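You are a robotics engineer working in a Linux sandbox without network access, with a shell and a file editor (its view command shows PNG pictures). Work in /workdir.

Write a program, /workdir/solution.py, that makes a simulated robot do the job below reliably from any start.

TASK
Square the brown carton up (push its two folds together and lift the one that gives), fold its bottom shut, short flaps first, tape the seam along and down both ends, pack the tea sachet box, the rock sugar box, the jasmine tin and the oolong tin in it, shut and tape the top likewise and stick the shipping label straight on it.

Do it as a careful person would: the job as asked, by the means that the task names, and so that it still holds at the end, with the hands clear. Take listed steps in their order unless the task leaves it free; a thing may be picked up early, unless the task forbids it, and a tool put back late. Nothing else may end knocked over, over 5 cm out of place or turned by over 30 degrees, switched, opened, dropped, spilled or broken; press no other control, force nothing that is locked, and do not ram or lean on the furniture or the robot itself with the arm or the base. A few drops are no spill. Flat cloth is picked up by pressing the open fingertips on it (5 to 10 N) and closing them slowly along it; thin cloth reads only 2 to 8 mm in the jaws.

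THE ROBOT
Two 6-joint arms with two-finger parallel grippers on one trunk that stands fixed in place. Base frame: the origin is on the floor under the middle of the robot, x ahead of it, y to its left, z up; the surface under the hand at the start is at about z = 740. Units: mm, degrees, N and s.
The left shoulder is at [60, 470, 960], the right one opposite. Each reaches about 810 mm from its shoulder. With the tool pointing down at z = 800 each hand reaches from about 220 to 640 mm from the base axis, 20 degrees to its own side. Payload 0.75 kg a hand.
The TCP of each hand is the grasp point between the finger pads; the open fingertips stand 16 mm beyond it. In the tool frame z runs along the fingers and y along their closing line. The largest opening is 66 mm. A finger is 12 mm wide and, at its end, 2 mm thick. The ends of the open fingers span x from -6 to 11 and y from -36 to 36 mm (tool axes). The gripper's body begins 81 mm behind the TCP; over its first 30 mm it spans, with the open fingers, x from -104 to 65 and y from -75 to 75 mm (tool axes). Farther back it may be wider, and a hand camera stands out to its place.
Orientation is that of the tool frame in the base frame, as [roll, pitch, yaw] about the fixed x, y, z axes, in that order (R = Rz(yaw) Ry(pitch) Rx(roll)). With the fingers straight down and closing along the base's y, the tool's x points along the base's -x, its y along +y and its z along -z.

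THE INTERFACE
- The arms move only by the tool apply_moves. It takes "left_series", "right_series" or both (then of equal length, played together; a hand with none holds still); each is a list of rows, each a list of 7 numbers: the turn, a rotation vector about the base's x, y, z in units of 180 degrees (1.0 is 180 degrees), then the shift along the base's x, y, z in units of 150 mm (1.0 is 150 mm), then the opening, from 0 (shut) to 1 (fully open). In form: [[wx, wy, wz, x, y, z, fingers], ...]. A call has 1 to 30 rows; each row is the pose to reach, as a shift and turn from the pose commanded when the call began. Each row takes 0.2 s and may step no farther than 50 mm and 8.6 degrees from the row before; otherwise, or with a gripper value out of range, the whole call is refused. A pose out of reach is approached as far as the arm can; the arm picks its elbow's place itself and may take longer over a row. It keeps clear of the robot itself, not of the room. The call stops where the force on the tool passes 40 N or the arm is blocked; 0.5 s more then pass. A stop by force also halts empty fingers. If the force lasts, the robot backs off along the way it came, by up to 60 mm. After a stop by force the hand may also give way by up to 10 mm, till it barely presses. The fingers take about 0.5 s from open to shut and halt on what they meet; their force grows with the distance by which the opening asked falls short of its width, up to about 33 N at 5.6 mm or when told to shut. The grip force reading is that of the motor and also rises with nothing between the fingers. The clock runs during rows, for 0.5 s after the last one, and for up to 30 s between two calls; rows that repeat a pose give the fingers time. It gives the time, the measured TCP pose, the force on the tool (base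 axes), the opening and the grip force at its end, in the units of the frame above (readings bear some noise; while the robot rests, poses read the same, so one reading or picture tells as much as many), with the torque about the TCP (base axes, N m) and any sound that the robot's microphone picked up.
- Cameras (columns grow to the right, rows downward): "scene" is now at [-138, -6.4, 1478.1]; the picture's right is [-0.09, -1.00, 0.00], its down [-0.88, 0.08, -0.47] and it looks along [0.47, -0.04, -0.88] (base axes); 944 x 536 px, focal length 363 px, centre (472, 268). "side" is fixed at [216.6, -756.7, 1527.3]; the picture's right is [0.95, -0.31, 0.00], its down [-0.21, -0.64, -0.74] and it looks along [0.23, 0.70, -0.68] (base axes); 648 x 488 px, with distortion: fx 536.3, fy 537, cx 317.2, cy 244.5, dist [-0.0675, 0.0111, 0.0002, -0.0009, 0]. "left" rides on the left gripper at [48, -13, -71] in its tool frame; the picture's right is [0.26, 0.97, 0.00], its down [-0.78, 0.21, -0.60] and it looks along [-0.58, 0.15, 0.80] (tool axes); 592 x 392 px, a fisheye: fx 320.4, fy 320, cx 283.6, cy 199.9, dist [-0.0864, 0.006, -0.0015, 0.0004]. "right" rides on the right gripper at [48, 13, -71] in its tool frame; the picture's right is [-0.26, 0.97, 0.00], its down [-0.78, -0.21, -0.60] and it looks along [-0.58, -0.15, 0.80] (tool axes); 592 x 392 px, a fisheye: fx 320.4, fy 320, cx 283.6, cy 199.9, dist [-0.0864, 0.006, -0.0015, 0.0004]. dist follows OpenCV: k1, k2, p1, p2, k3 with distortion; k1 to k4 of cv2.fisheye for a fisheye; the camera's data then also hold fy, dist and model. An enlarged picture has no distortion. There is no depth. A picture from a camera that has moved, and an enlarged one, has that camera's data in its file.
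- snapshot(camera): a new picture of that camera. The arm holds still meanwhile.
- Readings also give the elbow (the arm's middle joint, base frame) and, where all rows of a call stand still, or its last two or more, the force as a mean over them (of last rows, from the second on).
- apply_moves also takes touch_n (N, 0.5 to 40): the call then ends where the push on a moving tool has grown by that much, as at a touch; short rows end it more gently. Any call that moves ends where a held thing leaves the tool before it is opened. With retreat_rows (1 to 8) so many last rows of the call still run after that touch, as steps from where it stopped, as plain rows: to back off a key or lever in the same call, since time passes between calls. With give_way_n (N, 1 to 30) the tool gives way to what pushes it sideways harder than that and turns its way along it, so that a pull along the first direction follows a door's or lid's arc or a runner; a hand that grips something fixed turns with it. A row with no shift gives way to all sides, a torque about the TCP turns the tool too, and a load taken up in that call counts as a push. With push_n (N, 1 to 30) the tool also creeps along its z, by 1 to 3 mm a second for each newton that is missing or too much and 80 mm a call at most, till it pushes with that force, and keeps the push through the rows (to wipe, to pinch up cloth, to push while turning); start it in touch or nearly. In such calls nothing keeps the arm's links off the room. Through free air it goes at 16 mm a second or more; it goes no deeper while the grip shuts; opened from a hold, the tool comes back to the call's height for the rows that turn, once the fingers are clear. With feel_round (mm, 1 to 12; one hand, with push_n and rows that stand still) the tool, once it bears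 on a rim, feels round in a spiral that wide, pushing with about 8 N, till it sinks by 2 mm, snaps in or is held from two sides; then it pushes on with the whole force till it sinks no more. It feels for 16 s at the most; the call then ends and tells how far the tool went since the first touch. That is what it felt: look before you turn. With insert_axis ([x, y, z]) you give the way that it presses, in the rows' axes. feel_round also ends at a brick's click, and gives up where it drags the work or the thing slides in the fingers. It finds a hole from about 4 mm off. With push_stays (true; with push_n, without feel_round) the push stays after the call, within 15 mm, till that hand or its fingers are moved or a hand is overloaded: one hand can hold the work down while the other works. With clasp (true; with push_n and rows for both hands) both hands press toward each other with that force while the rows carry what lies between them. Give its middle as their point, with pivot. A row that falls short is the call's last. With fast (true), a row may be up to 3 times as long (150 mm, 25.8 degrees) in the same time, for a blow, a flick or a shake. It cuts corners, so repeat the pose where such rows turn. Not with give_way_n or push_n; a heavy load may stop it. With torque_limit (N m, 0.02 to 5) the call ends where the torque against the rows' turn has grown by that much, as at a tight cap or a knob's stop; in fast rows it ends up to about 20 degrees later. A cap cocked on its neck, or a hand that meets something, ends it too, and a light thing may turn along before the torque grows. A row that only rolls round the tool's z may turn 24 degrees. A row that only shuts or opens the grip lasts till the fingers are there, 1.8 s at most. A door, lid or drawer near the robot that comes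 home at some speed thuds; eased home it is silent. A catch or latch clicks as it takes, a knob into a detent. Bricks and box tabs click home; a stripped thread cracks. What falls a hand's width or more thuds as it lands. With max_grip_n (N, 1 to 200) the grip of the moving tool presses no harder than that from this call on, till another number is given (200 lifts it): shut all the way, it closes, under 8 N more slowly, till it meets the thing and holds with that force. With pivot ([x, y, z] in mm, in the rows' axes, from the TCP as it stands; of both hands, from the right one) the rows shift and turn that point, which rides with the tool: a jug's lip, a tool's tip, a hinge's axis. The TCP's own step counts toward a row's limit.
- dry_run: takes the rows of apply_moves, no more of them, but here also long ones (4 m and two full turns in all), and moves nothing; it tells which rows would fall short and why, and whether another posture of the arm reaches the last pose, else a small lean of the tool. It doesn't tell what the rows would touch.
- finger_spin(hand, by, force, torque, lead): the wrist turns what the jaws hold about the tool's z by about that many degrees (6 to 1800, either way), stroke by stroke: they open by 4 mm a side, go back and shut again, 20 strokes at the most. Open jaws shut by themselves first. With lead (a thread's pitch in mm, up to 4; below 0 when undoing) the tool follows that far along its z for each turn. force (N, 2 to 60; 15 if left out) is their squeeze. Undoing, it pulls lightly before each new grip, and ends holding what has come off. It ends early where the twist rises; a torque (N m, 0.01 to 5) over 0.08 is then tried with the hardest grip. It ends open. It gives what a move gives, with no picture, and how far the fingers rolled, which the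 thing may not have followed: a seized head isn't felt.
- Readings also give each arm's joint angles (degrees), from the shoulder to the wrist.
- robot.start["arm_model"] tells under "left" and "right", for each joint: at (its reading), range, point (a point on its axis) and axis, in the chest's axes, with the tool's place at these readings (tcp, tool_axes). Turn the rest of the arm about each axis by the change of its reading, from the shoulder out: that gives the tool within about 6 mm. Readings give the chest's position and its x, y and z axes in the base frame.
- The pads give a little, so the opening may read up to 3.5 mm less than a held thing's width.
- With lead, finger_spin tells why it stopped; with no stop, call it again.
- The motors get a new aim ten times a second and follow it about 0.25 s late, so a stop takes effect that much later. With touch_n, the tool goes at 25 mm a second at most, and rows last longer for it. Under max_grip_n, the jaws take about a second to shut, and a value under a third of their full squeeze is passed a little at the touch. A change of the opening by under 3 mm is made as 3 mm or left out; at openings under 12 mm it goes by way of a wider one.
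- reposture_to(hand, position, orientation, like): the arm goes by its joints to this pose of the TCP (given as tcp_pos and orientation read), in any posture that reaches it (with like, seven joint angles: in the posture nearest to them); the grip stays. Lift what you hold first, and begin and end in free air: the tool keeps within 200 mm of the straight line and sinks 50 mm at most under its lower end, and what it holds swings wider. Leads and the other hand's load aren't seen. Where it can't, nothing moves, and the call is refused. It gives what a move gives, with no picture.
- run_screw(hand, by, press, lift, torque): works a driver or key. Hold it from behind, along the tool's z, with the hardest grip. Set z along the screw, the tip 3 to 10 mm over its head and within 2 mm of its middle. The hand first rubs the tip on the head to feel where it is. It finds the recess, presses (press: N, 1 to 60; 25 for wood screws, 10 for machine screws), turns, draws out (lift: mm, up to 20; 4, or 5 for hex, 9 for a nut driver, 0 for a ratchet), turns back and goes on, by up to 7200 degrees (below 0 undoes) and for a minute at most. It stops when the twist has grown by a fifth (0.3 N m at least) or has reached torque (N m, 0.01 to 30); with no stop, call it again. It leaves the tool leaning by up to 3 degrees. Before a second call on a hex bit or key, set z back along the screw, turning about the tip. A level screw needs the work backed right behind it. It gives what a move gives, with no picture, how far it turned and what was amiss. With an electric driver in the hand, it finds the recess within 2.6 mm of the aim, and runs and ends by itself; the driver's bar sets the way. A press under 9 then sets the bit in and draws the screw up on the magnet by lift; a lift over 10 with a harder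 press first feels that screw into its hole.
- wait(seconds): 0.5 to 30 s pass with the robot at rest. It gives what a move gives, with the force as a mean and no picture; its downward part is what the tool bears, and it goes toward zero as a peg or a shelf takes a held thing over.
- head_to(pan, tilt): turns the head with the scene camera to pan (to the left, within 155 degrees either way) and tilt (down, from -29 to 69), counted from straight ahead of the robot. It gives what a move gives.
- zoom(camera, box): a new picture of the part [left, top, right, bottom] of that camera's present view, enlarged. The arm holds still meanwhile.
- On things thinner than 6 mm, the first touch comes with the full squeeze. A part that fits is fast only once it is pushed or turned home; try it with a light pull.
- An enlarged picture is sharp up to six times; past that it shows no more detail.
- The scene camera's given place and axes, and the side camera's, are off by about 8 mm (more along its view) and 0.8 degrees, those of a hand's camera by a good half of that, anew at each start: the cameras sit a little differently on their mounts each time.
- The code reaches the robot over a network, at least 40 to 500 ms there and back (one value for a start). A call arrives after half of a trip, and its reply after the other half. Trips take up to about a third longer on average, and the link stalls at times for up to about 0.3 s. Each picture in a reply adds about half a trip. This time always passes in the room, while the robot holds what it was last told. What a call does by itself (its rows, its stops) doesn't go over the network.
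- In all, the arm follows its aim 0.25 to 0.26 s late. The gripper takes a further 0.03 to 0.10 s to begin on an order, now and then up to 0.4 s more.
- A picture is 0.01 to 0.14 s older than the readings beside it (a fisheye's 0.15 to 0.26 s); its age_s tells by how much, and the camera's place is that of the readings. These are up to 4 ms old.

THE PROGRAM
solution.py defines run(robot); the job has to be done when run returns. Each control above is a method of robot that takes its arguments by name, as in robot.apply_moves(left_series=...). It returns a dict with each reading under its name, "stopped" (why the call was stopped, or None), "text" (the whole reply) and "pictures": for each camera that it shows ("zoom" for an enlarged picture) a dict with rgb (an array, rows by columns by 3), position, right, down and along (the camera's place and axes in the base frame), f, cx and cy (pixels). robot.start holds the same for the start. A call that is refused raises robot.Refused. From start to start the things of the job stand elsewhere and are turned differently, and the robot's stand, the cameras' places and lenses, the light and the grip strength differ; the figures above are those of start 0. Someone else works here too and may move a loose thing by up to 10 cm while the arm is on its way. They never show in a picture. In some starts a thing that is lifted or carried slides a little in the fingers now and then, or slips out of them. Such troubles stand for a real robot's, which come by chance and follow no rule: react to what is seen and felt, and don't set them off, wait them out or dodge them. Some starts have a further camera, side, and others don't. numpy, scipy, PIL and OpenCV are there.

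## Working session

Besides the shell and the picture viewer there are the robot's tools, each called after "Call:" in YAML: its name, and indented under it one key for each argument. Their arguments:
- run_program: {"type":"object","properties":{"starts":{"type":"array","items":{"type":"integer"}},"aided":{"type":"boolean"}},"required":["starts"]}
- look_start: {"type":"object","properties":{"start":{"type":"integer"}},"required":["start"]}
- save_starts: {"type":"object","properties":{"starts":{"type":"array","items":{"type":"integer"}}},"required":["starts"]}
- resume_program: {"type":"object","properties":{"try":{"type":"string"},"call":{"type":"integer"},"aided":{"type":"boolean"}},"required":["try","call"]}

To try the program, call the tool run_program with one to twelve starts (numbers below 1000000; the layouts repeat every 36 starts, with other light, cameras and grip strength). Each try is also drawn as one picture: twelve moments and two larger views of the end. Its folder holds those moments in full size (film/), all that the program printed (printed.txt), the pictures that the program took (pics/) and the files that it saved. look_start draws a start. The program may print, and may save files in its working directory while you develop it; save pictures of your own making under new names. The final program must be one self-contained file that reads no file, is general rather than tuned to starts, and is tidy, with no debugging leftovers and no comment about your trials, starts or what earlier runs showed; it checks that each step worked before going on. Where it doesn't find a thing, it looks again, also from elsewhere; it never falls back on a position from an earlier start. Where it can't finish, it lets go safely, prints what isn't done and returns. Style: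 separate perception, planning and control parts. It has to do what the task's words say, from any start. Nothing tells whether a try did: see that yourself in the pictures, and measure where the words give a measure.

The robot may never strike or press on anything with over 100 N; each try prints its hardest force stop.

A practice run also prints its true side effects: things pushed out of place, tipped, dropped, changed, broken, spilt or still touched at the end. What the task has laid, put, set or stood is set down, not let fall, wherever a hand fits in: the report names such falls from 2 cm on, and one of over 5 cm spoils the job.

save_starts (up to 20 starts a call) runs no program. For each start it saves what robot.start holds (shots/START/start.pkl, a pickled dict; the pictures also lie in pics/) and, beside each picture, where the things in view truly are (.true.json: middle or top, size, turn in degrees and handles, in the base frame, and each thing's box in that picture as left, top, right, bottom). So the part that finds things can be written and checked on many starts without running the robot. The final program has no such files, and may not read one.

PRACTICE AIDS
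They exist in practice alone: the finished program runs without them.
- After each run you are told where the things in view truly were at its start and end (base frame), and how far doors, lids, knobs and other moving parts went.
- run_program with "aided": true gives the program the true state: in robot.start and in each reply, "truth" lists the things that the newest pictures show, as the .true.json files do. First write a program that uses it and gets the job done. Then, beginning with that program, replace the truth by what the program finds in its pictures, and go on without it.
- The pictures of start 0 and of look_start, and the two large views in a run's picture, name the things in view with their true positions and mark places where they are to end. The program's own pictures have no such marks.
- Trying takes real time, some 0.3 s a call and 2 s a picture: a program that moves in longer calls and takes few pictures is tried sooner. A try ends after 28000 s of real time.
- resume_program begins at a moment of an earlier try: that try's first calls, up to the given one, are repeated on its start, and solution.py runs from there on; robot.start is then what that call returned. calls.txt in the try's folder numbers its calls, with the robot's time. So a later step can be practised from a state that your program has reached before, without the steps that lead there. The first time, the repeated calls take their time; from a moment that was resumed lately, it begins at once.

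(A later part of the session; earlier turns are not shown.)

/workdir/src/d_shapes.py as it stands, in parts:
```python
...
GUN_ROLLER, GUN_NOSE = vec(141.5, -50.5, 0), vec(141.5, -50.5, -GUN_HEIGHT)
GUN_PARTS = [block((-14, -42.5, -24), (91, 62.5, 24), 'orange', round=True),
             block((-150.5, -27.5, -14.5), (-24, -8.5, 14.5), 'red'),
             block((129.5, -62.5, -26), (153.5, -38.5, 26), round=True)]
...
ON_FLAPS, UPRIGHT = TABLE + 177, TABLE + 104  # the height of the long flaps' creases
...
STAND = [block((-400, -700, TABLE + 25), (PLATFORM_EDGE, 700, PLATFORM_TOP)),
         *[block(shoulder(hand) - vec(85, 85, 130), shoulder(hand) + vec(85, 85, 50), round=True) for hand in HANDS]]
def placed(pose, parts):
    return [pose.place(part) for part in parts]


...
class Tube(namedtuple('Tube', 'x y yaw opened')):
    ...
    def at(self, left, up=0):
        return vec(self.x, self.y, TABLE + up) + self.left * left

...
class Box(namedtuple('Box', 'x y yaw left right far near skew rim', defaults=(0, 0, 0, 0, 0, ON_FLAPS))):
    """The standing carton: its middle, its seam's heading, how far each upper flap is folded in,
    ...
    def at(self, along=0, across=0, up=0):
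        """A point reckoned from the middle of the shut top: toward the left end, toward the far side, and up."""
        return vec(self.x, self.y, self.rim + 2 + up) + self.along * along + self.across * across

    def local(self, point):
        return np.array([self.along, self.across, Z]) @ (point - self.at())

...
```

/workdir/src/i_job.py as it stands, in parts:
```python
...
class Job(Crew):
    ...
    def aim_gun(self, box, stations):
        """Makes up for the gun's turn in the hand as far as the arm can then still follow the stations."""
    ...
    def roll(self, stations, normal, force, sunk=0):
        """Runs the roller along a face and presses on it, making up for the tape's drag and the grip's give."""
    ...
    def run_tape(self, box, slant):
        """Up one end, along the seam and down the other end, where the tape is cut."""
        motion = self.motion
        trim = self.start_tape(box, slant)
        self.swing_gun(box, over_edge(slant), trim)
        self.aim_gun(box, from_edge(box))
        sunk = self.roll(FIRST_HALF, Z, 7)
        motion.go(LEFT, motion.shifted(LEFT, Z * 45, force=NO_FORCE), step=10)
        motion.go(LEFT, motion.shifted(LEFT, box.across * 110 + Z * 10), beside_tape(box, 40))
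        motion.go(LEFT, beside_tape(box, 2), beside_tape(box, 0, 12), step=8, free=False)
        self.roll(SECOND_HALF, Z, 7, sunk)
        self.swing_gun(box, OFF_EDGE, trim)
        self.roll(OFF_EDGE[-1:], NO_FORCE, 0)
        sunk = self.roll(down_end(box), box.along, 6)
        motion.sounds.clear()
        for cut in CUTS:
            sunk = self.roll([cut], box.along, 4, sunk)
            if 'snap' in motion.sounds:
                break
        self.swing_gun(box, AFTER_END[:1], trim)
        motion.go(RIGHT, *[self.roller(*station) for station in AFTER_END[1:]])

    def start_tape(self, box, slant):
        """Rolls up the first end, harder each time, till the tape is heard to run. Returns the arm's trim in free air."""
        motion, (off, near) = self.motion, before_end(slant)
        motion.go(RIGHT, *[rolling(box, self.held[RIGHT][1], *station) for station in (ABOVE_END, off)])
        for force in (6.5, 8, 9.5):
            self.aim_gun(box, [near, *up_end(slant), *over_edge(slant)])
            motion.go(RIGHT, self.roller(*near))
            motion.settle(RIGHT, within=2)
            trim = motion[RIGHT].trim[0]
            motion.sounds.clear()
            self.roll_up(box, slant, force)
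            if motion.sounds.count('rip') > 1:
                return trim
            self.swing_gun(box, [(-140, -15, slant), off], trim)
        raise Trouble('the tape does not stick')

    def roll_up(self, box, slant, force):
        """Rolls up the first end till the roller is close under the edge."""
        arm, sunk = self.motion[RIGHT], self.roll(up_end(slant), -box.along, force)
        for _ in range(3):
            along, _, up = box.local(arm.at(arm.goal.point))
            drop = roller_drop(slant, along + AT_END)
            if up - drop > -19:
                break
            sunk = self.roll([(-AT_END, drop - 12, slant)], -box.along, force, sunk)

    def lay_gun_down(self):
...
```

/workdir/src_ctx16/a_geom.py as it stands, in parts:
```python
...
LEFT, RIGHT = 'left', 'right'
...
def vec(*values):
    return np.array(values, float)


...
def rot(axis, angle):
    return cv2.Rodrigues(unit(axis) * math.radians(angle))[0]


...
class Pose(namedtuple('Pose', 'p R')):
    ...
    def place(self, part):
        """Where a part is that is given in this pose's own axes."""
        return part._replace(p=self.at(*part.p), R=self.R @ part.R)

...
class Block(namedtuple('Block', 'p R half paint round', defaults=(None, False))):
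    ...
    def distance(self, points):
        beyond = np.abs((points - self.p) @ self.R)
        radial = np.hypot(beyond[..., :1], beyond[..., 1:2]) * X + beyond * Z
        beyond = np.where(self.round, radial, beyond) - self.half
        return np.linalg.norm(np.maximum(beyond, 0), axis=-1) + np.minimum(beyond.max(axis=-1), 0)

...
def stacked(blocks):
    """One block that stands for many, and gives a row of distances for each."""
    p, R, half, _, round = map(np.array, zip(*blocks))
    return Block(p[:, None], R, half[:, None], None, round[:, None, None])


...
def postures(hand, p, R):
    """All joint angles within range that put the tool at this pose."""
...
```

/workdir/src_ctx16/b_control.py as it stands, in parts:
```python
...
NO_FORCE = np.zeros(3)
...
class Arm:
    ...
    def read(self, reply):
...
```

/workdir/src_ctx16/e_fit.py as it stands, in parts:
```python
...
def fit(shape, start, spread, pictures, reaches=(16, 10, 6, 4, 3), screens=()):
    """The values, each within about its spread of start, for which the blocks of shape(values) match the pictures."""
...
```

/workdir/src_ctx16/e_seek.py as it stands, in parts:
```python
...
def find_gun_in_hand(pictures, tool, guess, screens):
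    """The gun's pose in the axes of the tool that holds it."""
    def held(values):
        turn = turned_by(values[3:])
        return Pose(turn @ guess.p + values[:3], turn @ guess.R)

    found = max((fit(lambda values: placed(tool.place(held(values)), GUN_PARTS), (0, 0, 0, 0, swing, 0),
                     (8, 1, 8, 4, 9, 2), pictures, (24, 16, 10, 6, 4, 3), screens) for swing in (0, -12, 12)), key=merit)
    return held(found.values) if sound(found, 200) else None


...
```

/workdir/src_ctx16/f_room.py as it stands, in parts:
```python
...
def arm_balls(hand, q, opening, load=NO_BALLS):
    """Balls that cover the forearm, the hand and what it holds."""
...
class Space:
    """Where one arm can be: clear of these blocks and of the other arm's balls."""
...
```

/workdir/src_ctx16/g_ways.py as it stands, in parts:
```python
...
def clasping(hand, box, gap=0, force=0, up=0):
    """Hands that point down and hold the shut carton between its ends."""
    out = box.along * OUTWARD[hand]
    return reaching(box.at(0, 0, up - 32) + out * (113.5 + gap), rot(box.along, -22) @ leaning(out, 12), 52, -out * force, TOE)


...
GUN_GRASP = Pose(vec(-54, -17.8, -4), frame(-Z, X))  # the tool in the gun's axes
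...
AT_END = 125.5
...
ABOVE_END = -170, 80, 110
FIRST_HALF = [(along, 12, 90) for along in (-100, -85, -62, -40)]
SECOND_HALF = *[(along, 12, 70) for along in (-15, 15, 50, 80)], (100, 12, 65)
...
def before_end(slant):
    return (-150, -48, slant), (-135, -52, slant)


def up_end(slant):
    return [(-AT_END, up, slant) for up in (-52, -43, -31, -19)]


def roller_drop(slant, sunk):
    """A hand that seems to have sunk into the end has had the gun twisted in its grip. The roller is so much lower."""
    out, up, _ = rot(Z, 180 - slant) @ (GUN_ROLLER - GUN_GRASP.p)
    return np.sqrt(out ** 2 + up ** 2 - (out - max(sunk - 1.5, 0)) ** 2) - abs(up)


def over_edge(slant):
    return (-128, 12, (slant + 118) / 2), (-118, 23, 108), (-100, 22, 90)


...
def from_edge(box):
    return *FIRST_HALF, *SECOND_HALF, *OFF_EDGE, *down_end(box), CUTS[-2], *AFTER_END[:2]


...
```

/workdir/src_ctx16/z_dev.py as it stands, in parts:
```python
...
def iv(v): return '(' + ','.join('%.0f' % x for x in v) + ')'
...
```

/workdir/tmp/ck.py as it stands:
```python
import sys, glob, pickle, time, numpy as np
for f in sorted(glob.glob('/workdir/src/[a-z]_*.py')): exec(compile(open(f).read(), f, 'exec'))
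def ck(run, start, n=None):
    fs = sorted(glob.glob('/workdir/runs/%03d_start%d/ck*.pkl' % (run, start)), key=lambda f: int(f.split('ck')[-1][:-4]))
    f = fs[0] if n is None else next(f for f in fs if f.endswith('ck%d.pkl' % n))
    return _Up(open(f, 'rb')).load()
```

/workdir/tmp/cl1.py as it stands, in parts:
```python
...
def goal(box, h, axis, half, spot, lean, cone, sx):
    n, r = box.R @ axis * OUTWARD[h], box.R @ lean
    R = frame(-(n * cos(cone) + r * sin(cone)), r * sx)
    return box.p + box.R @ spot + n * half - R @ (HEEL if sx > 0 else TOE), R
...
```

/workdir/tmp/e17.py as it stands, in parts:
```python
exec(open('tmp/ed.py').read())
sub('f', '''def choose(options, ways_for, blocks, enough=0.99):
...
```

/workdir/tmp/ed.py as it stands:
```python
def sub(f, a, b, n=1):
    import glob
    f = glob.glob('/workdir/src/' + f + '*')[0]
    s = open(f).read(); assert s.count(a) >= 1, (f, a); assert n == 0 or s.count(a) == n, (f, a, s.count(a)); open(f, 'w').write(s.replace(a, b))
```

```bash
cd /workdir; cat > tmp/e1.py <<'E'
exec(open('tmp/ed.py').read())
sub('g', "FIRST_HALF = [(along, 12, 90) for along in (-100, -85, -62, -40)]", "FIRST_HALF = [(along, 12, 90) for along in (-90, -78, -60, -40)]")
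sub('g', "return (-150, -48, slant), (-135, -52, slant)", "return (-150, -40, slant), (-135, -42, slant)")
sub('g', "return [(-AT_END, up, slant) for up in (-52, -43, -31, -19)]", "return [(-AT_END, up, slant) for up in (-42, -31, -19)]")
sub('g', """    out, up, _ = rot(Z, 180 - slant) @ (GUN_ROLLER - GUN_GRASP.p)
    return np.sqrt(out ** 2 + up ** 2 - (out - max(sunk - 1.5, 0)) ** 2) - abs(up)
""", """    out, up, _ = rot(Z, slant - 180) @ (GUN_ROLLER - GUN_GRASP.p)
    return 3 + 1.85 * max(sunk, 0) * abs(out / up)
""")
sub('g', "(-118, 23, 108), (-100, 22, 90)", "(-116, 23, 108), (-92, 22, 90)")
sub('i', """        self.aim_gun(box, from_edge(box))
""", """        self.aim_gun(box, from_edge(box))
        self.roll(over_edge(slant)[-1:], NO_FORCE, 0)
""")
sub('i', "if motion.sounds.count('rip') > 1:", "if 'rip' in motion.sounds:")
sub('i', """        arm, sunk = self.motion[RIGHT], self.roll(up_end(slant), -box.along, force)
        for _ in range(3):
            along, _, up = box.local(arm.at(arm.goal.point))
            drop = roller_drop(slant, along + AT_END)
            if up - drop > -19:
                break
            sunk = self.roll([(-AT_END, drop - 12, slant)], -box.along, force, sunk)
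""", """        arm, sunk = self.motion[RIGHT], self.roll(up_end(slant)[:1], -box.along, force)
        wall = box.local(arm.at(arm.goal.point))[0]
        sunk = self.roll(up_end(slant)[1:], -box.along, force, sunk)
        for _ in range(3):
            along, _, up = box.local(arm.at(arm.goal.point))
            drop = roller_drop(slant, along - wall)
            if up - drop > -24:
                break
            sunk = self.roll([(-AT_END, drop - 17, slant)], -box.along, force, sunk)
""")
sub('e_seek', """    found = max((fit(lambda values: placed(tool.place(held(values)), GUN_PARTS), (0, 0, 0, 0, swing, 0),
                     (8, 1, 8, 4, 9, 2), pictures, (24, 16, 10, 6, 4, 3), screens) for swing in (0, -12, 12)), key=merit)
""", """    found = max((fit(lambda values: placed(tool.place(held(values)), GUN_PARTS), (0, 0, 0, 0, swing, twist),
                     (8, 1, 8, 4, 9, 2.5), pictures, (24, 16, 10, 6, 4, 3), screens)
                 for swing, twist in ((0, 0), (-12, 0), (12, 0), (0, -10), (0, 10))), key=merit)
""")
E
python3 tmp/e1.py; python3 - <<'E'
import numpy as np
exec(open('/workdir/tmp/ck.py').read())
for s in (150,142,134,125): print(s, rot(Z,180-s)@(GUN_ROLLER-GUN_GRASP.p), rot(Z,s-180)@(GUN_ROLLER-GUN_GRASP.p), roller_drop(s,10))
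E
grep -n -B12 -A3 "TROUBLE" runs/100_start23/log.txt | sed -n 1,40p | cut -c1-210; grep -n "slide_box" runs/100_start23/moves.txt | head -8 | cut -c1-260
```

```text
150 [185.7  69.4   4. ] [ 153.  -126.1    4. ] 25.445816893658176
142 [174.2  94.6   4. ] [ 133.9 -146.1    4. ] 19.954748388621837
134 [159.3 117.9   4. ] [ 112.3 -163.3    4. ] 15.71679592302478
125 [138.9 141.4   4. ] [  85.3 -178.9    4. ] 11.825796591218413
60-  [691] place (335,45,152) wish 0/3 rate 0.57 footing 17 cpu 8
61-  [697] see carton (340,26,133,-0,1,-51,-42,0,844) 0.84/3645 n2 err(2,-0) y-0.5 BBF:90 BTF:-43 BW:91 FBF:90 FTF:-42 LTF:0 RBF:90 RTF:0 RW:89
62-  [706] see carton (336,43,151,-1,3,-44,-41,1,844) 0.80/2320 n1 err(4,-0) y0.5 FTF:-42 LTF:0
63-  [719] see carton (336,43,151,-1,3,-44,-41,2,844) 0.74/3245 n3 err(3,-0) y0.7 BTF:-42 BW:91 FTF:-42 LBF:90 LTF:0 LW:89 RBF:90 RTF:0 RW:89
64-  [730] see carton (335,41,153,66,64,-43,-41,-1,844) 0.80/2270 n1 err(4,-0) y0.3 FTF:-42
65-  [743] see carton (335,41,153,66,64,-43,-41,-0,844) 0.83/3040 n3 err(4,-1) y0.2 BTF:-42 BW:91 FBF:90 FTF:-42 LBF:90 LTF:68 LW:89 RTF:64 RW:89
66-  [762] see carton (330,39,152,88,88,53,45,-1,844) 0.90/2180 n1 err(4,-1) y0.1 FTF:53
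67-== 9 shut the top done, ck 762, t 0 cpu 19
68-  [763] see carton (330,39,152,88,88,53,45,-2,844) 0.89/2165 n1 err(4,-1) y0.1 FTF:53
69-  [764] place (320,-60,135) wish 0/2 rate 1.00 footing 2 cpu 5
70-  [777] see carton (329,39,152,88,88,53,45,-2,844) 0.81/3725 n3 err(4,-1) y0.2 BBF:90 BTF:45 BW:91 FTF:53 LBF:90 LTF:88 LW:89 RTF:88 RW:89
71-   !! [779] left hand out of reach, approached as far as the arm can: row 4 (row 4: the arm would meet the robot's body; short by 18.0 mm and 0.0 degrees)
72:  [779] TROUBLE a hand was held back @ persist:2169 tape:2683 bring_carton:2412 slide_box:2448 check_arrival:2206
73-  [779]  | l p(211,101,830) miss(1,2,-18) r0 F(0,-0,2) w52.1 | r p(447,-25,813) miss(-0,2,-0) r0 F(2,2,0) w51.8
74-  [791] see carton (330,39,152,88,89,53,45,-1,844) 0.90/2175 n1 err(4,-1) y0.1 FTF:53
75-  [792] place (320,-60,135) wish 0/2 rate 1.00 footing 2 cpu 4
76-  [805] see carton (329,39,152,88,89,53,45,-2,844) 0.81/3840 n3 err(4,-1) y0.3 BBF:90 BTF:45 BW:91 FTF:53 LBF:90 LTF:88 LW:89 RTF:88 RW:89
77-   !! [807] left hand out of reach, approached as far as the arm can: row 4 (row 4: the arm would meet the robot's body; short by 18.0 mm and 0.0 degrees)
78:  [807] TROUBLE a hand was held back @ persist:2169 tape:2683 bring_carton:2412 slide_box:2448 check_arrival:2206
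79-  [807]  | l p(211,103,830) miss(1,-0,-17) r0 F(-1,-2,0) w52.1 | r p(450,-23,817) miss(-3,-1,-4) r0 F(1,2,2) w51.8
80-  [819] see carton (330,39,152,88,89,53,45,-1,844) 0.90/2175 n1 err(4,-1) y0.1 FTF:53
81-  [820] place (320,-60,135) wish 0/2 rate 1.00 footing 2 cpu 3
82-  [833] see carton (329,39,152,88,89,53,45,-2,844) 0.78/3605 n3 err(4,-1) y0.2 BBF:90 BTF:45 BW:91 FTF:53 LBF:90 LTF:88 LW:89 RTF:88 RW:89
83-   !! [835] left hand out of reach, approached as far as the arm can: row 3 (row 3: the arm would meet the robot's body; short by 4.0 mm and 0.0 degrees)
84:  [835] TROUBLE a hand was held back @ persist:2169 tape:2683 bring_carton:2412 slide_box:2448 check_arrival:2206
85-  [835]  | l p(211,102,829) miss(1,1,-16) r0 F(0,-2,2) w52.1 | r p(446,-24,828) miss(0,0,-15) r0 F(2,1,3) w51.8
86-  [847] see carton (330,39,152,88,89,53,45,-2,844) 0.89/2165 n1 err(4,-1) y0.1 FTF:53
87-  [848] place (320,-60,135) wish 0/2 rate 1.00 footing 2 cpu 4
--
97-  [928] gauge p(3,-1,5) turn(1,-2,-0) 0.72/670 true roller err(-0,0,-3) turn(-2,-0,-1)
98-   !! [949] heard: snap, rip
99-   !! [952] heard: snap
100-  [967] gauge p(3,-1,3) turn(2,-1,0) 0.58/620 true roller err(0,1,-0) turn(0,-1,-0)
101-  [988] see carton (319,-58,137,90,90,89,94,-1,844) 0.70/1705 n1 err(3,-2) y-0.9 BTF:90 RTF:90
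102-  [989] tape end 0: True length 222, across (-1,-1,1)
103-  [989] tape end 1: True length 90, across (19,20,18)
104-  [995] tape end -1: True length 90, across (-2,-2,-2)
105-== 10 tape the top done, ck 995, t 0 cpu 43
106-  [1000] see carton (319,-58,137,90,90,89,94,-1,844) 0.74/1685 n1 err(3,-2) y-0.8 RTF:90
107-  [1001] label None 0.00/0 | true (-315,93,-31) y30.2 t0
177:  [463] slide_box<bring_carton | l p(239,102,941) miss(1,0,-0) r0 F(-0,-0,2) w52.4 | r p(427,-88,937) miss(1,2,4) r0 F(1,1,1) w51.8
178:  [464] slide_box<bring_carton | l p(240,103,887) miss(-1,-1,-1) r0 F(0,-2,1) w52.4 | r p(429,-86,891) miss(-1,-0,-5) r0 F(1,1,0) w51.8
179:  [465] slide_box<bring_carton | l p(247,92,886) miss(2,0,-0) r1 F(-8,12,-1) w52.4 | r p(421,-79,890) miss(-3,2,-4) r1 F(11,-4,2) w51.5
180:  [466] slide_box<bring_carton | l p(365,103,887) miss(-4,-5,-1) r2 F(-0,14,2) w52.4 | r p(344,-140,892) miss(-4,1,-7) r2 F(0,-11,1) w51.8
181:  [467] slide_box<bring_carton | l p(364,130,956) miss(-0,-1,-0) r1 F(-0,0,-3) w52.4 | r p(339,-169,960) miss(-2,1,-4) r0 F(0,-1,-3) w51.8
344:  [778] slide_box<bring_carton | l p(212,102,868) miss(-0,1,-0) r0 F(1,-1,1) w52.1 | r p(445,-23,869) miss(1,-1,-1) r0 F(2,0,2) w51.8
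345:  [779] slide_box<bring_carton | l p(211,101,830) miss(1,2,-18) r0 F(0,-0,2) w52.1 | r p(447,-25,813) miss(-0,2,-0) r0 F(2,2,0) w51.8
356:  [806] slide_box<bring_carton | l p(212,102,865) miss(-0,0,3) r0 F(0,-2,1) w52.1 | r p(446,-23,864) miss(1,-1,4) r1 F(0,-0,1) w51.8
```

```bash
cd /workdir; grep -h -A2 "robot's body" runs/09[89]_start*/log.txt runs/100_start*/log.txt | grep -v TROUBLE | cut -c1-200 | awk 'NR<=400' | grep -B1 " | " | sed 's/out of reach, approached as far as the arm can//' | cut -c1-170 | head -30; grep -n "PLATFORM\|STAND\b\|BODY" src/*.py | cut -c1-220; grep -n -A16 "^def rate(" src/f_room.py;  grep -n -B1 -A14 "^def arm_balls\|^def hand_balls" src/*.py | cut -c1-200
```

```text
   !! [811] left hand : row 4 (row 4: the arm would meet the robot's body; short by 11.0 mm and 0.0 degrees)
  [811]  | l p(227,55,823) miss(1,2,-11) r0 F(0,-1,2) w59.5 | r p(440,-105,813) miss(-0,1,-0) r0 F(1,-0,1) w59.8
--
   !! [779] left hand : row 4 (row 4: the arm would meet the robot's body; short by 18.0 mm and 0.0 degrees)
  [779]  | l p(211,101,830) miss(1,2,-18) r0 F(0,-0,2) w52.1 | r p(447,-25,813) miss(-0,2,-0) r0 F(2,2,0) w51.8
--
   !! [807] left hand : row 4 (row 4: the arm would meet the robot's body; short by 18.0 mm and 0.0 degrees)
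  [807]  | l p(211,103,830) miss(1,-0,-17) r0 F(-1,-2,0) w52.1 | r p(450,-23,817) miss(-3,-1,-4) r0 F(1,2,2) w51.8
--
   !! [835] left hand : row 3 (row 3: the arm would meet the robot's body; short by 4.0 mm and 0.0 degrees)
  [835]  | l p(211,102,829) miss(1,1,-16) r0 F(0,-2,2) w52.1 | r p(446,-24,828) miss(0,0,-15) r0 F(2,1,3) w51.8
--
   !! [868] left hand : row 3 (row 3: the arm would meet the robot's body; short by 6.0 mm and 0.0 degrees)
  [868]  | l p(219,103,832) miss(-1,0,-20) r0 F(0,-1,1) w52.0 | r p(450,-31,827) miss(-1,1,-14) r0 F(1,1,2) w51.7
--
   !! [896] left hand : row 3 (row 3: the arm would meet the robot's body; short by 8.0 mm and 0.0 degrees)
  [896]  | l p(219,102,833) miss(-1,1,-20) r0 F(0,-2,2) w52.0 | r p(450,-28,825) miss(-1,-1,-12) r0 F(1,0,1) w51.7
--
   !! [924] left hand : row 3 (row 3: the arm would meet the robot's body; short by 7.0 mm and 0.0 degrees)
  [924]  | l p(217,102,832) miss(0,1,-20) r0 F(-0,-2,2) w52.0 | r p(449,-27,827) miss(-0,-3,-14) r0 F(2,0,2) w51.7
--
   !! [952] left hand : row 3 (row 3: the arm would meet the robot's body; short by 9.0 mm and 0.0 degrees)
  [952]  | l p(217,102,834) miss(-0,1,-21) r0 F(1,-1,2) w52.0 | r p(449,-27,828) miss(0,-2,-15) r0 F(1,1,2) w51.7
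--
   !! [1042] STOP stopped in row 2 (right hand): the arm was blocked (hand on the robot's body); the commanded pose is now the m
  [1042]  | l p(355,-11,842) miss(0,0,0) r0 F(2,1,5) w5.6 | r p(140,200,902) miss(0,0,0) r0 F(-1,-3,0) w22.8
src/a_geom.py:30:PLATFORM_EDGE, PLATFORM_TOP = 165.0, 833.0
src/d_shapes.py:31:STAND = [block((-400, -700, TABLE + 25), (PLATFORM_EDGE, 700, PLATFORM_TOP)),
src/e_seek.py:219:        return STAND + [part for name in self if name not in without and not is_flat(self[name]) for part in self.parts(name)]
121:def rate(way, blocks):
122-    """How well the arm can follow the way, from 0 (not at all) to 1, and the posture in which to begin."""
123-    space, best = Space(way.hand, blocks, load=way.load), (0, None)
124-    for run, room in tracks(way.hand, way.goals):
125-        if run[0][0][4] * way.bend >= 0 and room > 0:
126-            gap = min(space.clearance(q, goal.opening) for q, goal in run[::-2])
127-            score = min(room / 8, (gap + 4) / 16, 1)
128-            if score > best[0]:
129-                best = score, run[0][0]
130-    return best
131-
132-
133-def rate_all(ways, blocks, to_beat=0):
134-    """How well the worst of the ways can be followed."""
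135-    worst = 1
136-    for way in ways:
137-        worst = min(worst, rate(way, blocks)[0])
src/f_room.py-16-
src/f_room.py:17:def arm_balls(hand, q, opening, load=NO_BALLS):
src/f_room.py-18-    """Balls that cover the forearm, the hand and what it holds."""
src/f_room.py-19-    points, _, p, R = arm_chain(hand, q)
src/f_room.py-20-    finger = FINGER_BALLS + vec(0, opening / 2, 0, 0)
src/f_room.py-21-    own = np.vstack([finger, finger * vec(1, -1, 1, 1), HAND_BALLS * vec(1, OUTWARD[hand], 1, 1), load])
src/f_room.py-22-    own[:, :3] = p + own[:, :3] @ R.T
src/f_room.py-23-    return np.vstack([own, np.column_stack([np.linspace(points[2], points[3], 7), np.full(7, 40)])])
src/f_room.py-24-
src/f_room.py-25-
src/f_room.py-26-def cover(blocks):
src/f_room.py-27-    """Balls that cover these blocks."""
src/f_room.py-28-    balls = []
src/f_room.py-29-    for part in blocks:
src/f_room.py-30-        cell = np.clip(part.half.min(), 14, 24)
src/f_room.py-31-        counts = np.ceil(part.half / cell).astype(int)
```

```bash
cd /workdir; grep -n "TROUBLE\|!!" runs/100_start30/log.txt | cut -c1-230 | tail -22; grep -n -A22 "^class Space" src/f_room.py | cut -c1-190
```

```text
45:   !! [485] heard: snap
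73:  [676] TROUBLE the tea sachet box does not stay in its place @ persist:2169 pack:2547 put_in:2562 approach:2115
80:  [724] TROUBLE the tea sachet box does not stay in its place @ persist:2169 pack:2547 put_in:2562 approach:2115
107:   !! [1019] heard: snap, rip
109:   !! [1042] STOP stopped in row 2 (right hand): the arm was blocked (hand on the robot's body); the commanded pose is now the m
110:  [1042] TROUBLE stopped in row 2 (right hand): the arm was blocked (hand on the robot's body); the commanded pose is @ persist:2169 tape:2696 run_tape:2727 roll:2661
112:   !! [1044] STOP stopped in row 5 (right hand): the arm was blocked (hand on the robot's body); the commanded pose is now the m
38:class Space:
39-    """Where one arm can be: clear of these blocks and of the other arm's balls."""
40-
41-    def __init__(self, hand, blocks, other=NO_BALLS, load=NO_BALLS):
42-        self.hand, self.blocks, self.other, self.load = hand, stacked(blocks), other, load
43-
44-    def clearance(self, q, opening):
45-        balls = arm_balls(self.hand, q, opening, self.load)
46-        apart = np.linalg.norm(balls[:, None, :3] - self.other[:, :3], axis=2) - balls[:, 3:] - self.other[:, 3]
47-        return min((self.blocks.distance(balls[:, :3]) - balls[:, 3]).min(), apart.min(initial=np.inf))
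48-
49-    def route(self, start, end, opening):
50-        """Postures that lead from start to end; near these two, the way may be as narrow as it is there."""
51-        ends = [(q, self.clearance(q, opening) - 2) for q in (start, end)]
52-
53-        def free(q):
54-            needed = min(MARGIN, *[gap + 0.1 * np.abs(q - at) @ JOINT_LEVERS for at, gap in ends])
55-            return self.clearance(q, opening) >= needed
56-
57-        def advance(a, b):
58-            """How far the straight way from a to b is free."""
59-            for q in np.linspace(a, b, int(np.abs(b - a) @ JOINT_LEVERS / 22) + 2)[1:]:
60-                if not free(q):
```

```bash
cd /workdir; sed -n 31,33p src/d_shapes.py; sed -n 6,15p src/f_room.py; sed -n '/^def tracks/,/^def rate(/p' src/f_room.py; sed -n '/^def rate_all/,$p' src/f_room.py;  sed -n '66,112p' runs/100_start30/log.txt | cut -c1-190; tail -5 runs/100_start30/roll.txt | cut -c1-140
```

```text
STAND = [block((-400, -700, TABLE + 25), (PLATFORM_EDGE, 700, PLATFORM_TOP)),
         *[block(shoulder(hand) - vec(85, 85, 130), shoulder(hand) + vec(85, 85, 50), round=True) for hand in HANDS]]


# Balls (x, y, z, radius) that cover a finger, reckoned from its pad, and the rest of the left hand.
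FINGER_BALLS = vec((0, 2, 11, 6), (0, 4, 1, 8), (-1, 6, -12, 11), (-2, 10, -30, 16), (-3, 15, -54, 21))
HAND_BALLS = vec(*[(-5, y, -91, 25) for y in (-58, -29, 0, 29, 58)], (-90, 0, -117, 34), (-50, 0, -115, 26),
                 (49, -13, -80, 20), (32, 0, -110, 20), (-6, 0, -135, 36), (-3, 0, -168, 36))
NO_BALLS = np.zeros((0, 4))
JOINT_LEVERS = np.radians([500, 550, 450, 150, 220, 130])
PARKED = vec(0, -25, 112, 0, 90, 0)
MARGIN = 25

def tracks(hand, goals):
    """The runs of postures in which the arm can follow these goals, each with the room that its joints keep."""
    first = goals[0]._replace(opening=goals[0].opening or 0)
    fine = [first] + cut({hand: first}, {hand: goals[1:]}, 20, 5)[hand]
    for q in postures(hand, first.p, first.R):
        run = []
        for goal in fine:
            q = next_posture(hand, goal.p, goal.R, q)
            if q is None:
                break
            run.append(q)
        else:
            run = np.array(run)
            room = min((run - JOINT_LOW).min(), (JOINT_HIGH - run).min(), np.abs(run[:, 4]).min() / 2,
                       (run[:, 2].min() - 24) / 2, 150 - run[:, 2].max())
            yield list(zip(run, fine)), room


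# Goals that one hand is to follow, the balls of its load, and the side to which its wrist must bend (0 for either).
Way = namedtuple('Way', 'hand goals load bend', defaults=(NO_BALLS, 0))


def each_hand(*pairs):
    return [Way(hand, [pair[hand] for pair in pairs]) for hand in HANDS]


def rate(way, blocks):
def rate_all(ways, blocks, to_beat=0):
    """How well the worst of the ways can be followed."""
    worst = 1
    for way in ways:
        worst = min(worst, rate(way, blocks)[0])
        if worst <= to_beat:
            break
    return worst


def choose(options, ways_for, blocks, enough=0.99, least=0):
    """The first of the options whose ways are good enough, else the best one."""
    best, chosen = least, None
    for option in options:
        score = rate_all(ways_for(option), blocks, best)
        if score > best:
            best, chosen = score, option
        if best >= enough:
            break
    if best == least:
        raise Unreachable('there is no room for the arms')
    return chosen
  [643] see carton (336,24,132,0,2,-38,-40,-4,844) 0.67/2200 n1 err(5,-0) y0.1 FTF:-40 LTF:0
== 7 open its top wide done, ck 643, t 0 cpu 18
  [644] see carton (336,24,132,0,2,-38,-40,-4,844) 0.68/2230 n1 err(5,-0) y0.1 FTF:-40 LTF:0
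  [653] see carton (338,22,132,0,2,-38,-40,-2,844) 0.58/2910 n2 err(5,-0) y-0.1 BBF:90 BTF:-41 BW:89 FBF:90 FTF:-40 LTF:0 RBF:90 RTF:0 RW:91
  [657] see carton (339,23,132,-1,3,-36,-37,-1,844) 0.66/2110 n1 err(5,-1) y-0.2 BBF:90 BTF:-40 BW:89 FBF:90 FTF:-40 LTF:0 RBF:90 RTF:0 RW:91
  [664] see tea sache (530,401,761) 0.23/140 n2 err(-5,1,0) y3 t0
  [670] see tea sache (530,402,768)TIP 0.15/115 n2 err(-5,1,-7) y2 t0
  [676] TROUBLE the tea sachet box does not stay in its place @ persist:2169 pack:2547 put_in:2562 approach:2115
  [676]  | l p(530,401,837) miss(-0,1,-0) r0 F(-5,2,0) w66.0 | r p(312,-99,874) miss(-2,-3,1) r0 F(-1,-1,1) w2.4
  [687] see carton (338,27,132,-0,1,-38,-38,-4,844) 0.67/2215 n1 err(4,-0) y-0.4 FTF:-39 LTF:0
  [697] see carton (340,25,132,-0,1,-38,-38,-2,844) 0.57/2850 n2 err(4,-1) y-0.5 BBF:90 BTF:-40 BW:90 FBF:90 FTF:-39 LTF:0 RBF:90 RTF:0 RW:90
  [701] see carton (340,27,132,-1,3,-36,-36,-2,844) 0.69/2235 n1 err(5,-1) y-0.4 BBF:90 BTF:-39 BW:90 FBF:90 FTF:-39 LTF:0 RBF:90 RTF:0 RW:90
  [708] see tea sache (530,404,768)TIP 0.26/160 n2 err(-5,-1,-7) y-3 t0
  [718] see tea sache NONE 0.24/145 n2 
  [724] TROUBLE the tea sachet box does not stay in its place @ persist:2169 pack:2547 put_in:2562 approach:2115
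  [724]  | l p(299,471,1057) miss(-0,-1,1) r1 F(3,-2,1) w66.0 | r p(316,-97,875) miss(-2,-1,1) r0 F(-1,-0,2) w2.4
  [733] see carton (340,29,133,-0,1,-37,-37,-3,844) 0.67/2240 n1 err(5,-1) y0.2 FTF:-39 LTF:0
  [744] see carton (342,28,133,-0,1,-37,-37,-1,844) 0.59/2980 n2 err(5,-1) y0.2 BBF:90 BTF:-39 BW:90 FBF:90 FTF:-39 LTF:0 RBF:90 RTF:0 RW:90
  [748] see carton (343,29,133,-1,2,-36,-35,-2,844) 0.68/2220 n1 err(5,-1) y-0.0 BBF:90 BTF:-38 BW:90 FBF:90 FTF:-39 LTF:0 RBF:90 RTF:0 RW:90
  [755] see tea sache (531,402,761) 0.26/155 n2 err(-6,0,0) y2 t0
  [865] see carton (343,30,133,-0,3,-36,-36,-2,844) 0.83/2660 n1 err(5,-0) y0.2 FTF:-39 LTF:0
== 8 pack the goods done, ck 871, t 0 cpu 46
  [872] see carton (343,30,133,-0,3,-37,-36,-1,844) 0.82/2615 n1 err(5,-0) y0.3 FTF:-39 LTF:0
  [872] place (350,-20,142) wish 2/3 rate 1.00 footing 70 cpu 26
  [878] see carton (343,30,133,-0,3,-37,-36,-1,844) 0.77/3725 n2 err(5,-0) y0.2 BBF:89 BTF:-37 BW:90 FBF:89 FTF:-39 LTF:0 RBF:90 RTF:0 RW:90
  [887] see carton (349,-19,141,-1,3,-37,-36,-2,844) 0.81/2435 n1 err(6,-1) y0.5 BTF:-36
  [899] see carton (349,-19,141,-1,3,-37,-36,-2,844) 0.72/3225 n3 err(5,-0) y0.5 BTF:-36 FTF:-39 LBF:90 LTF:0 LW:90 RBF:90 RTF:0 RW:90
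  [909] see carton (349,-19,142,64,64,-37,-36,-2,844) 0.78/2345 n1 err(5,-0) y-0.1 BTF:-36
  [923] see carton (349,-19,142,64,64,-37,-36,-2,844) 0.58/2205 n3 err(5,-0) y-0.1 BTF:-36 BW:90 FBF:89 FTF:-39 LBF:90 LTF:64 LW:90 RTF:63 RW:90
  [945] see carton (346,-19,142,88,88,53,44,-4,844) 0.85/2240 n1 err(6,-1) y0.2 
== 9 shut the top done, ck 945, t 0 cpu 42
  [948] see carton (346,-19,142,88,89,53,45,-4,844) 0.82/2170 n1 err(6,-1) y-0.1 
  [949] place (308,-40,128) wish 0/2 rate 0.57 footing 29 cpu 11
  [962] see carton (342,-19,142,88,89,53,45,-4,844) 0.58/2970 n3 err(3,1) y0.2 BTF:46 BW:90 FTF:52 LBF:90 LTF:87 LW:90 RTF:88 RW:90
  [974] see carton (307,-39,129,86,90,53,45,-4,844) 0.90/2185 n1 err(6,-1) y0.3 BTF:46 RTF:88
  [983] see tape gun (464,-556,769) 0.48/560 n2 err(-5,2,0) y1 t0
  [992] gauge p(2,0,2) turn(2,0,0) 0.56/590 true roller err(-6,3,-5) turn(-2,-1,-1)
  [1005] see carton (308,-39,128,86,90,53,45,-4,844) 0.72/2855 n3 err(6,-2) y0.6 BBF:90 BTF:46 BW:90 FTF:52 LBF:90 LTF:87 LW:90 RTF:88
  [1009] see carton (307,-37,129,90,90,90,90,-2,844) 0.87/1670 n1 err(0,-2) y-0.3 BBF:90 BTF:90 BW:90 FBF:90 FTF:90 LBF:90 LTF:90 LW:90
  [1009] slant 125
  [1013] gauge p(5,-0,5) turn(0,-1,1) 0.62/735 true roller err(-1,7,-3) turn(0,-1,-1)
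   !! [1019] heard: snap, rip
  [1025] gauge p(7,-0,4) turn(0,1,0) 0.59/545 true roller err(-4,6,2) turn(-0,-3,-1)
   !! [1042] STOP stopped in row 2 (right hand): the arm was blocked (hand on the robot's body); the commanded pose is now the m
  [1042] TROUBLE stopped in row 2 (right hand): the arm was blocked (hand on the robot's body); the commanded pose is @ persist:2169 tape:2696 run_tape:2727 roll:2661
  [1042]  | l p(355,-11,842) miss(0,0,0) r0 F(2,1,5) w5.6 | r p(140,200,902) miss(0,0,0) r0 F(-1,-3,0) w22.8
   !! [1044] STOP stopped in row 5 (right hand): the arm was blocked (hand on the robot's body); the commanded pose is now the m
rip rip 15  [1036] roll at(79,1,7) miss(1,-1,-0) ff7 F(-3,-2,6) w21.6 TRUE (85,-2,10) g67 ax -1,0
rip rip 16  [1037] roll at(101,0,7) miss(-1,-0,0) ff7 F(-4,-2,3) w21.6 TRUE (107,-2,10) g62 ax -1,0
rip rip 16  [1039] swin at(137,1,-19) miss(-2,-1,-1) ff0 F(1,1,-2) w21.6 TRUE (144,-0,-17) g22 ax -0,-1
rip rip 16  [1040] roll at(136,1,-21) miss(-1,-1,1) ff0 F(-2,-1,-2) w21.6 TRUE (145,-0,-19) g22 ax 0,-1
rip rip 17  [1041] roll at(115,2,-35) miss(10,-2,19) ff6 F(15,6,-9) w22.0 TRUE (127,-1,-38) g22 ax -2,-2
```

```bash
cd /workdir; grep -l "robot's body; short" runs/09[89]_start*/log.txt runs/100_start*/log.txt; grep -B3 "\[811\] left hand" runs/09[89]_start*/log.txt | cut -c1-130; python3 - <<'E'
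exec(open('/workdir/tmp/ck.py').read())
sp=Space(LEFT,STAND)
for yaw,p in ((152,(211,101,830)),(152,(211,101,813)),(152,(219,103,832)),(152,(217,102,834)),(143,(227,55,823)),(135,(239,102,887))):
    b=Box(330,39,yaw)._replace(rim=UPRIGHT); g=clasping(b,14)[LEFT]
    for q in postures(LEFT,vec(*p),g.R):
        B=arm_balls(LEFT,q,52); d=stacked(STAND).distance(B[:,:3])-B[:,3]
        print(yaw,p,iv(q),round(d.min()),d.argmin(),iv(B[d.argmin()]))
E
```

```text
runs/098_start6/log.txt
runs/099_start26/log.txt
runs/100_start23/log.txt
runs/100_start26/log.txt
runs/098_start6/log.txt-== 9 shut the top done, ck 794, t 0 cpu 11
runs/098_start6/log.txt-  [796] see carton (337,-25,143,88,88,54,44,-2,844) 0.91/2250 n1 err(4,0) y-0.9 
runs/098_start6/log.txt-  [809] see carton (333,-24,143,88,88,54,44,0,844) 0.72/3635 n3 err(-2,1) y-0.8 BBF:90 BTF:46 BW:92 FTF:53
runs/098_start6/log.txt:   !! [811] left hand out of reach, approached as far as the arm can: row 4 (row 4: the arm would meet the
152 (211, 101, 830) (79,27,102,-26,63,63) 8 8 (186,64,844,16)
152 (211, 101, 830) (79,27,102,154,-63,-117) 8 8 (186,64,844,16)
152 (211, 101, 813) (79,29,103,-27,61,64) -3 9 (176,54,847,21)
152 (211, 101, 813) (79,29,103,153,-61,-116) -3 9 (176,54,847,21)
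152 (219, 103, 832) (78,27,102,-26,63,62) 16 8 (194,66,846,16)
152 (219, 103, 832) (78,27,102,154,-63,-118) 16 8 (194,66,846,16)
152 (217, 102, 834) (78,26,102,-26,63,62) 15 8 (192,65,848,16)
152 (217, 102, 834) (78,26,102,154,-63,-118) 15 8 (192,65,848,16)
143 (227, 55, 823) (79,33,93,-28,63,54) 11 9 (185,14,857,21)
143 (227, 55, 823) (79,33,93,152,-63,-126) 11 9 (185,14,857,21)
135 (239, 102, 887) (76,18,104,-29,62,43) 61 6 (220,82,875,8)
135 (239, 102, 887) (76,18,104,151,-62,-137) 61 6 (220,82,875,8)
```

```bash
cd /workdir; for f in runs/100_start{14,23,35}/roll.txt runs/099_start{2,21}/roll.txt; do echo $f; tail -13 $f | grep -A7 -m1 "swin at(13" | cut -c1-120 | sed 's/ ax.*//; s/^[a-z ]*//'; done; grep "\[104[0-2]\]" runs/100_start30/moves.txt | cut -c1-200
```

```text
runs/100_start14/roll.txt
15  [1128] swin at(137,1,-24) miss(-2,-1,4) ff0 F(1,2,-3) w21.7 TRUE (130,2,-23) g23
15  [1129] roll at(137,2,-25) miss(-2,-2,5) ff0 F(-0,0,-3) w21.7 TRUE (130,2,-23) g23
16  [1130] roll at(120,1,-21) miss(5,-1,5) ff6 F(10,3,-6) w22.4 TRUE (120,0,-29) g26
16  [1131] roll at(119,2,-27) miss(3,-2,1) ff6 F(10,3,-5) w22.6 TRUE (121,1,-36) g29
17  [1132] roll at(115,-0,-37) miss(5,0,0) ff6 F(8,3,-6) w23.0 TRUE (121,2,-51) g34
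19  [1133] roll at(111,-1,-48) miss(5,1,-0) ff6 F(9,3,-6) w23.4 TRUE (121,2,-64) g39
0  [1134] roll at(110,-0,-47) miss(3,0,3) ff4 F(6,4,-8) w23.4 TRUE (122,1,-64) g43
1  [1135] roll at(107,-1,-45) miss(4,1,1) ff4 F(6,4,-7) w23.6 TRUE (122,1,-59) g51
runs/100_start23/roll.txt
14  [943] swin at(137,-0,-26) miss(-2,0,6) ff0 F(1,0,-2) w21.7 TRUE (137,2,-28) g24
14  [944] roll at(136,-0,-26) miss(-1,0,6) ff0 F(2,1,-3) w21.7 TRUE (136,1,-29) g24
14  [945] roll at(121,-0,-21) miss(5,0,5) ff6 F(8,2,-6) w22.0 TRUE (125,2,-31) g26
15  [946] roll at(118,0,-18) miss(4,-0,2) ff6 F(9,3,-6) w22.3 TRUE (123,1,-28) g27
15  [947] roll at(117,1,-20) miss(2,-1,-6) ff6 F(9,2,-4) w22.3 TRUE (124,3,-31) g29
16  [948] roll at(117,0,-37) miss(1,-0,-0) ff6 F(9,1,-5) w22.3 TRUE (125,3,-48) g33
18  [949] roll at(115,0,-49) miss(2,-0,1) ff6 F(9,1,-5) w22.3 TRUE (124,2,-60) g36
0  [950] roll at(114,-1,-48) miss(2,1,4) ff4 F(7,3,-7) w22.3 TRUE (124,3,-59) g40
runs/100_start35/roll.txt
12  [868] swin at(134,7,-17) miss(1,-7,-3) ff0 F(0,1,-2) w21.6 TRUE (131,9,-15) g23
12  [869] roll at(134,7,-17) miss(1,-7,-3) ff0 F(1,0,-2) w21.6 TRUE (130,8,-16) g23
12  [870] roll at(133,3,-19) miss(2,-4,-1) ff0 F(1,2,-2) w21.6 TRUE (129,4,-18) g23
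13  [871] roll at(121,-1,-19) miss(5,1,3) ff6 F(7,3,-7) w22.1 TRUE (122,2,-24) g25
13  [872] roll at(121,1,-24) miss(2,-1,-2) ff6 F(8,3,-5) w21.8 TRUE (120,3,-27) g27
14  [873] roll at(119,0,-38) miss(2,-0,1) ff6 F(8,4,-5) w22.1 TRUE (122,2,-44) g32
16  [874] roll at(118,-1,-49) miss(2,1,1) ff6 F(7,3,-5) w22.4 TRUE (122,4,-55) g36
0  [875] roll at(117,-1,-46) miss(2,1,2) ff4 F(5,3,-8) w22.4 TRUE (122,3,-55) g39
runs/099_start2/roll.txt
15  [1004] swin at(138,3,-21) miss(-3,-3,1) ff0 F(0,1,-3) w21.6 TRUE (138,2,-18) g22
15  [1005] roll at(137,3,-21) miss(-2,-3,1) ff0 F(-0,-0,-3) w21.6 TRUE (138,2,-18) g22
16  [1006] roll at(120,2,-21) miss(5,-2,5) ff6 F(10,4,-6) w21.9 TRUE (123,2,-22) g23
16  [1007] roll at(118,1,-18) miss(3,-1,2) ff6 F(10,3,-7) w22.1 TRUE (124,2,-22) g25
17  [1008] roll at(118,1,-22) miss(1,-1,-4) ff6 F(10,2,-4) w22.1 TRUE (123,1,-25) g27
17  [1009] roll at(118,-0,-36) miss(1,0,-1) ff6 F(9,4,-5) w22.1 TRUE (124,2,-40) g31
18  [1010] roll at(116,0,-47) miss(2,-0,-1) ff6 F(10,2,-5) w22.4 TRUE (125,3,-54) g35
0  [1011] roll at(115,-1,-46) miss(2,1,2) ff4 F(7,4,-7) w22.4 TRUE (125,4,-52) g38
runs/099_start21/roll.txt
16  [907] swin at(134,4,-18) miss(1,-4,-2) ff0 F(0,1,-3) w21.8 TRUE (134,4,-20) g23
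16  [908] roll at(134,3,-18) miss(1,-3,-2) ff0 F(1,-0,-3) w21.8 TRUE (133,4,-20) g22
17  [909] roll at(123,1,-20) miss(3,-2,4) ff6 F(10,3,-6) w21.8 TRUE (125,2,-27) g24
17  [910] roll at(122,1,-20) miss(1,-1,-6) ff6 F(9,3,-4) w21.8 TRUE (124,3,-26) g26
18  [911] roll at(122,-0,-39) miss(1,0,2) ff6 F(10,4,-6) w21.8 TRUE (124,1,-44) g30
20  [912] roll at(120,-0,-47) miss(2,-0,-1) ff6 F(9,3,-6) w21.8 TRUE (125,1,-55) g34
0  [913] roll at(119,-1,-47) miss(1,0,3) ff4 F(7,4,-6) w21.8 TRUE (125,1,-55) g38
0  [914] roll at(118,-1,-45) miss(2,1,1) ff4 F(6,3,-6) w22.2 TRUE (126,0,-54) g46
```

```bash
cd /workdir; sed -n 1,62p src/e_seek.py; sed -n '/^class World/,$p' src/e_seek.py; grep -n -A8 "^def sound\|^def merit\|^def best_fit" src/e_fit.py
```

```text
# ======================================================================================
# Perception: finding the things
# ======================================================================================

FREE = 60, 60, 40  # the spread of a position and a heading that are hardly known


def sound(found, length):
    return found is not None and found.share > 0.45 and found.length > length


def find_table(picture):
    """The outline of the table's top."""
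    x, y = np.mgrid[200:900:10, -1000:800:10]
    white = picture.sample(np.stack([x, y, np.full(x.shape, TABLE)], axis=-1), 'white')[0] > 0.5
    labels = ndimage.label(ndimage.binary_opening(white, iterations=2))[0]
    top = labels == np.bincount(labels[labels > 0]).argmax()
    return cv2.convexHull(np.column_stack([x[top], y[top]]).astype(np.float32))


def find_leaflet(cloud):
    """The leaflet and the room behind it, from the landmarks that lie in one steep plane."""
    points = cloud[(np.abs(cloud - vec(700, 0, 900)) < vec(250, 600, 110)).all(axis=1)]
    if len(points) < 40:
        return None
    chance, face = np.random.default_rng(0), points[:0]
    for a, b, c in chance.choice(points, (200, 3)):
        normal = unit(np.cross(b - a, c - a) + 1e-9)
        near = points[np.abs((points - a) @ normal) < 5]
        face = near if len(near) > len(face) and abs(normal[0]) > 0.6 else face
    if len(face) < 30:
        return None
    middle = face.mean(axis=0)
    normal = np.linalg.svd(face - middle, full_matrices=False)[2][2]
    R = frame(-normal * np.sign(normal[0]), Z)
    sides = np.percentile((face - middle) @ R[:, 1], (1, 99))
    middle += R[:, 1] * sides.mean() + R[:, 0] * (TABLE + 133 - middle[2]) / R[2, 0] - R[:, 2] * 60
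    return Block(middle, R, vec(145, max(430 - np.ptp(sides) / 2, 215), 60))


def find_good(kind, pictures, spots, floor, screens, guess=None):
    """One of the goods, near its guessed place or else at one of the spots; floor(point) is what it may rest on."""
    def tried(attitude, spot, yaws):
        def shape(values):
            return [resting(kind, attitude, *values)]
        starts = [(*spot[:2], yaw, floor(spot)) for yaw in yaws]
        found = best_fit(shape, starts, (*FREE, 1), pictures, 20, screens)
        return found, shape(found.values)[0]

    if guess is not None:
        ahead = guess.R[:, np.abs(guess.R[2, :2]).argmin()]
        found, good = tried(rot(Z, -heading(ahead)) @ guess.R, guess.p, [heading(ahead)])
        if sound(found, 120) and found.share > 0.6 and good.R[2, 2] > 0.9:
            return good
    options = []
    for spot in spots:
        for rank, attitude in enumerate(attitudes(kind)):
            found, good = tried(attitude, spot, [0] if kind.round and not rank else range(0, 180, 30))
            if sound(found, 70):
                options.append((merit(found) * (0.65 if rank else 1), good))
class World(dict):
    """Where the things that lie about were last seen, by their names."""

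    def __init__(self, things, table=None):
        super().__init__(things)
        self.table = table

    def parts(self, name):
        if name == CARTON:
            return self[name].blocks()
        return placed(self[name], {GUN: GUN_PARTS, FEEDER: FEEDER_PARTS}[name]) if name in (GUN, FEEDER) else [self[name]]

    def blocks(self, *without):
        """What stands in the way; the flat carton counts as part of the table."""
        return STAND + [part for name in self if name not in without and not is_flat(self[name]) for part in self.parts(name)]

    def corners(self, name):
        return np.vstack([part.corners() for part in self.parts(name)])

    def inland(self, point):
        """How far a point lies from the table's edges."""
        return cv2.pointPolygonTest(self.table, (float(point[0]), float(point[1])), True)

    def footing(self, carton):
        """How much farther from the table's edge the carton is than it has to be, to neither tip nor hang on it."""
        walls = [crease for crease, _ in carton.creases()[2:]] if isinstance(carton, Box) and carton.rim == ON_FLAPS else []
        return min([self.inland(carton) - 68, *[self.inland(wall) - 12 for wall in walls]])

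    def in_box(self, point):
        box = self.get(CARTON)
        return isinstance(box, Box) and (np.abs(box.local(point)[:2]) < vec(LONG, SHORT) / 2).all()

    def floor(self, point):
        """The height of what a thing at this point would rest on."""
        carton = self.get(CARTON)
        if is_flat(carton) and (np.abs(carton.pose().inverse().at(*point)) < vec(185, np.inf, 125)).all():
            return TABLE + 2 * BOARD
        return FLOOR if self.in_box(point) else TABLE

    def spots(self, name, pictures, paint, height, least):
        """Up to three places on the table that show this paint and aren't taken by the gun."""
        taken = self.parts(GUN) if GUN in self and name != GUN else []
        found = []
        for spot in (spot for picture in pictures for spot in picture.patches(paint, TABLE + height, least)):
            if (spot[0] > 100 and self.inland(vec(max(spot[0], 300), spot[1])) > -20
                    and all(part.distance(spot) > 25 for part in taken)
                    and all(np.linalg.norm(spot - other) > 30 for other in found)):
                found.append(spot)
        return found[:3]

    def seek(self, name, pictures, loose):
        """The thing as the pictures show it, or None; loose is how uncertain the carton's folds are."""
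        guess, screens = self.get(name), self.blocks(name)
        if name in GOODS:
            spots = self.spots(name, pictures, GOODS[name].paint, 25, 400)
            return find_good(GOODS[name], pictures, spots, self.floor, screens, guess)
        if name == GUN:
            spots = self.spots(name, pictures, 'orange', 40, 2500)
            return find_pose(GUN_PARTS, TABLE + GUN_HEIGHT, pictures, guess, spots, screens)
        if name == FEEDER:
            return find_pose(FEEDER_PARTS, TABLE, pictures, guess, self.spots(name, pictures, 'dark', 50, 3000), screens)
        height = self.corners(name)[:, 2].mean() - TABLE if guess else BOARD
        spots = self.spots(name, pictures[-1:], 'card', height, 12000)[:1]
        return (find_box if isinstance(guess, Box) else find_tube)(pictures, guess, spots, screens, loose)
147:def merit(found):
148-    return found.share ** 2 * found.length
149-
150-
151:def best_fit(shape, starts, spread, pictures, reach=30, screens=()):
152-    """Fits roughly from each of the starts, and closely from the best of them."""
153-    rough = [fit(shape, start, spread, pictures, (reach, reach / 2, reach / 4, 4), screens) for start in starts]
154-    return fit(shape, max(rough, key=merit).values, spread, pictures, (8, 5, 4, 3), screens) if rough else None
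```

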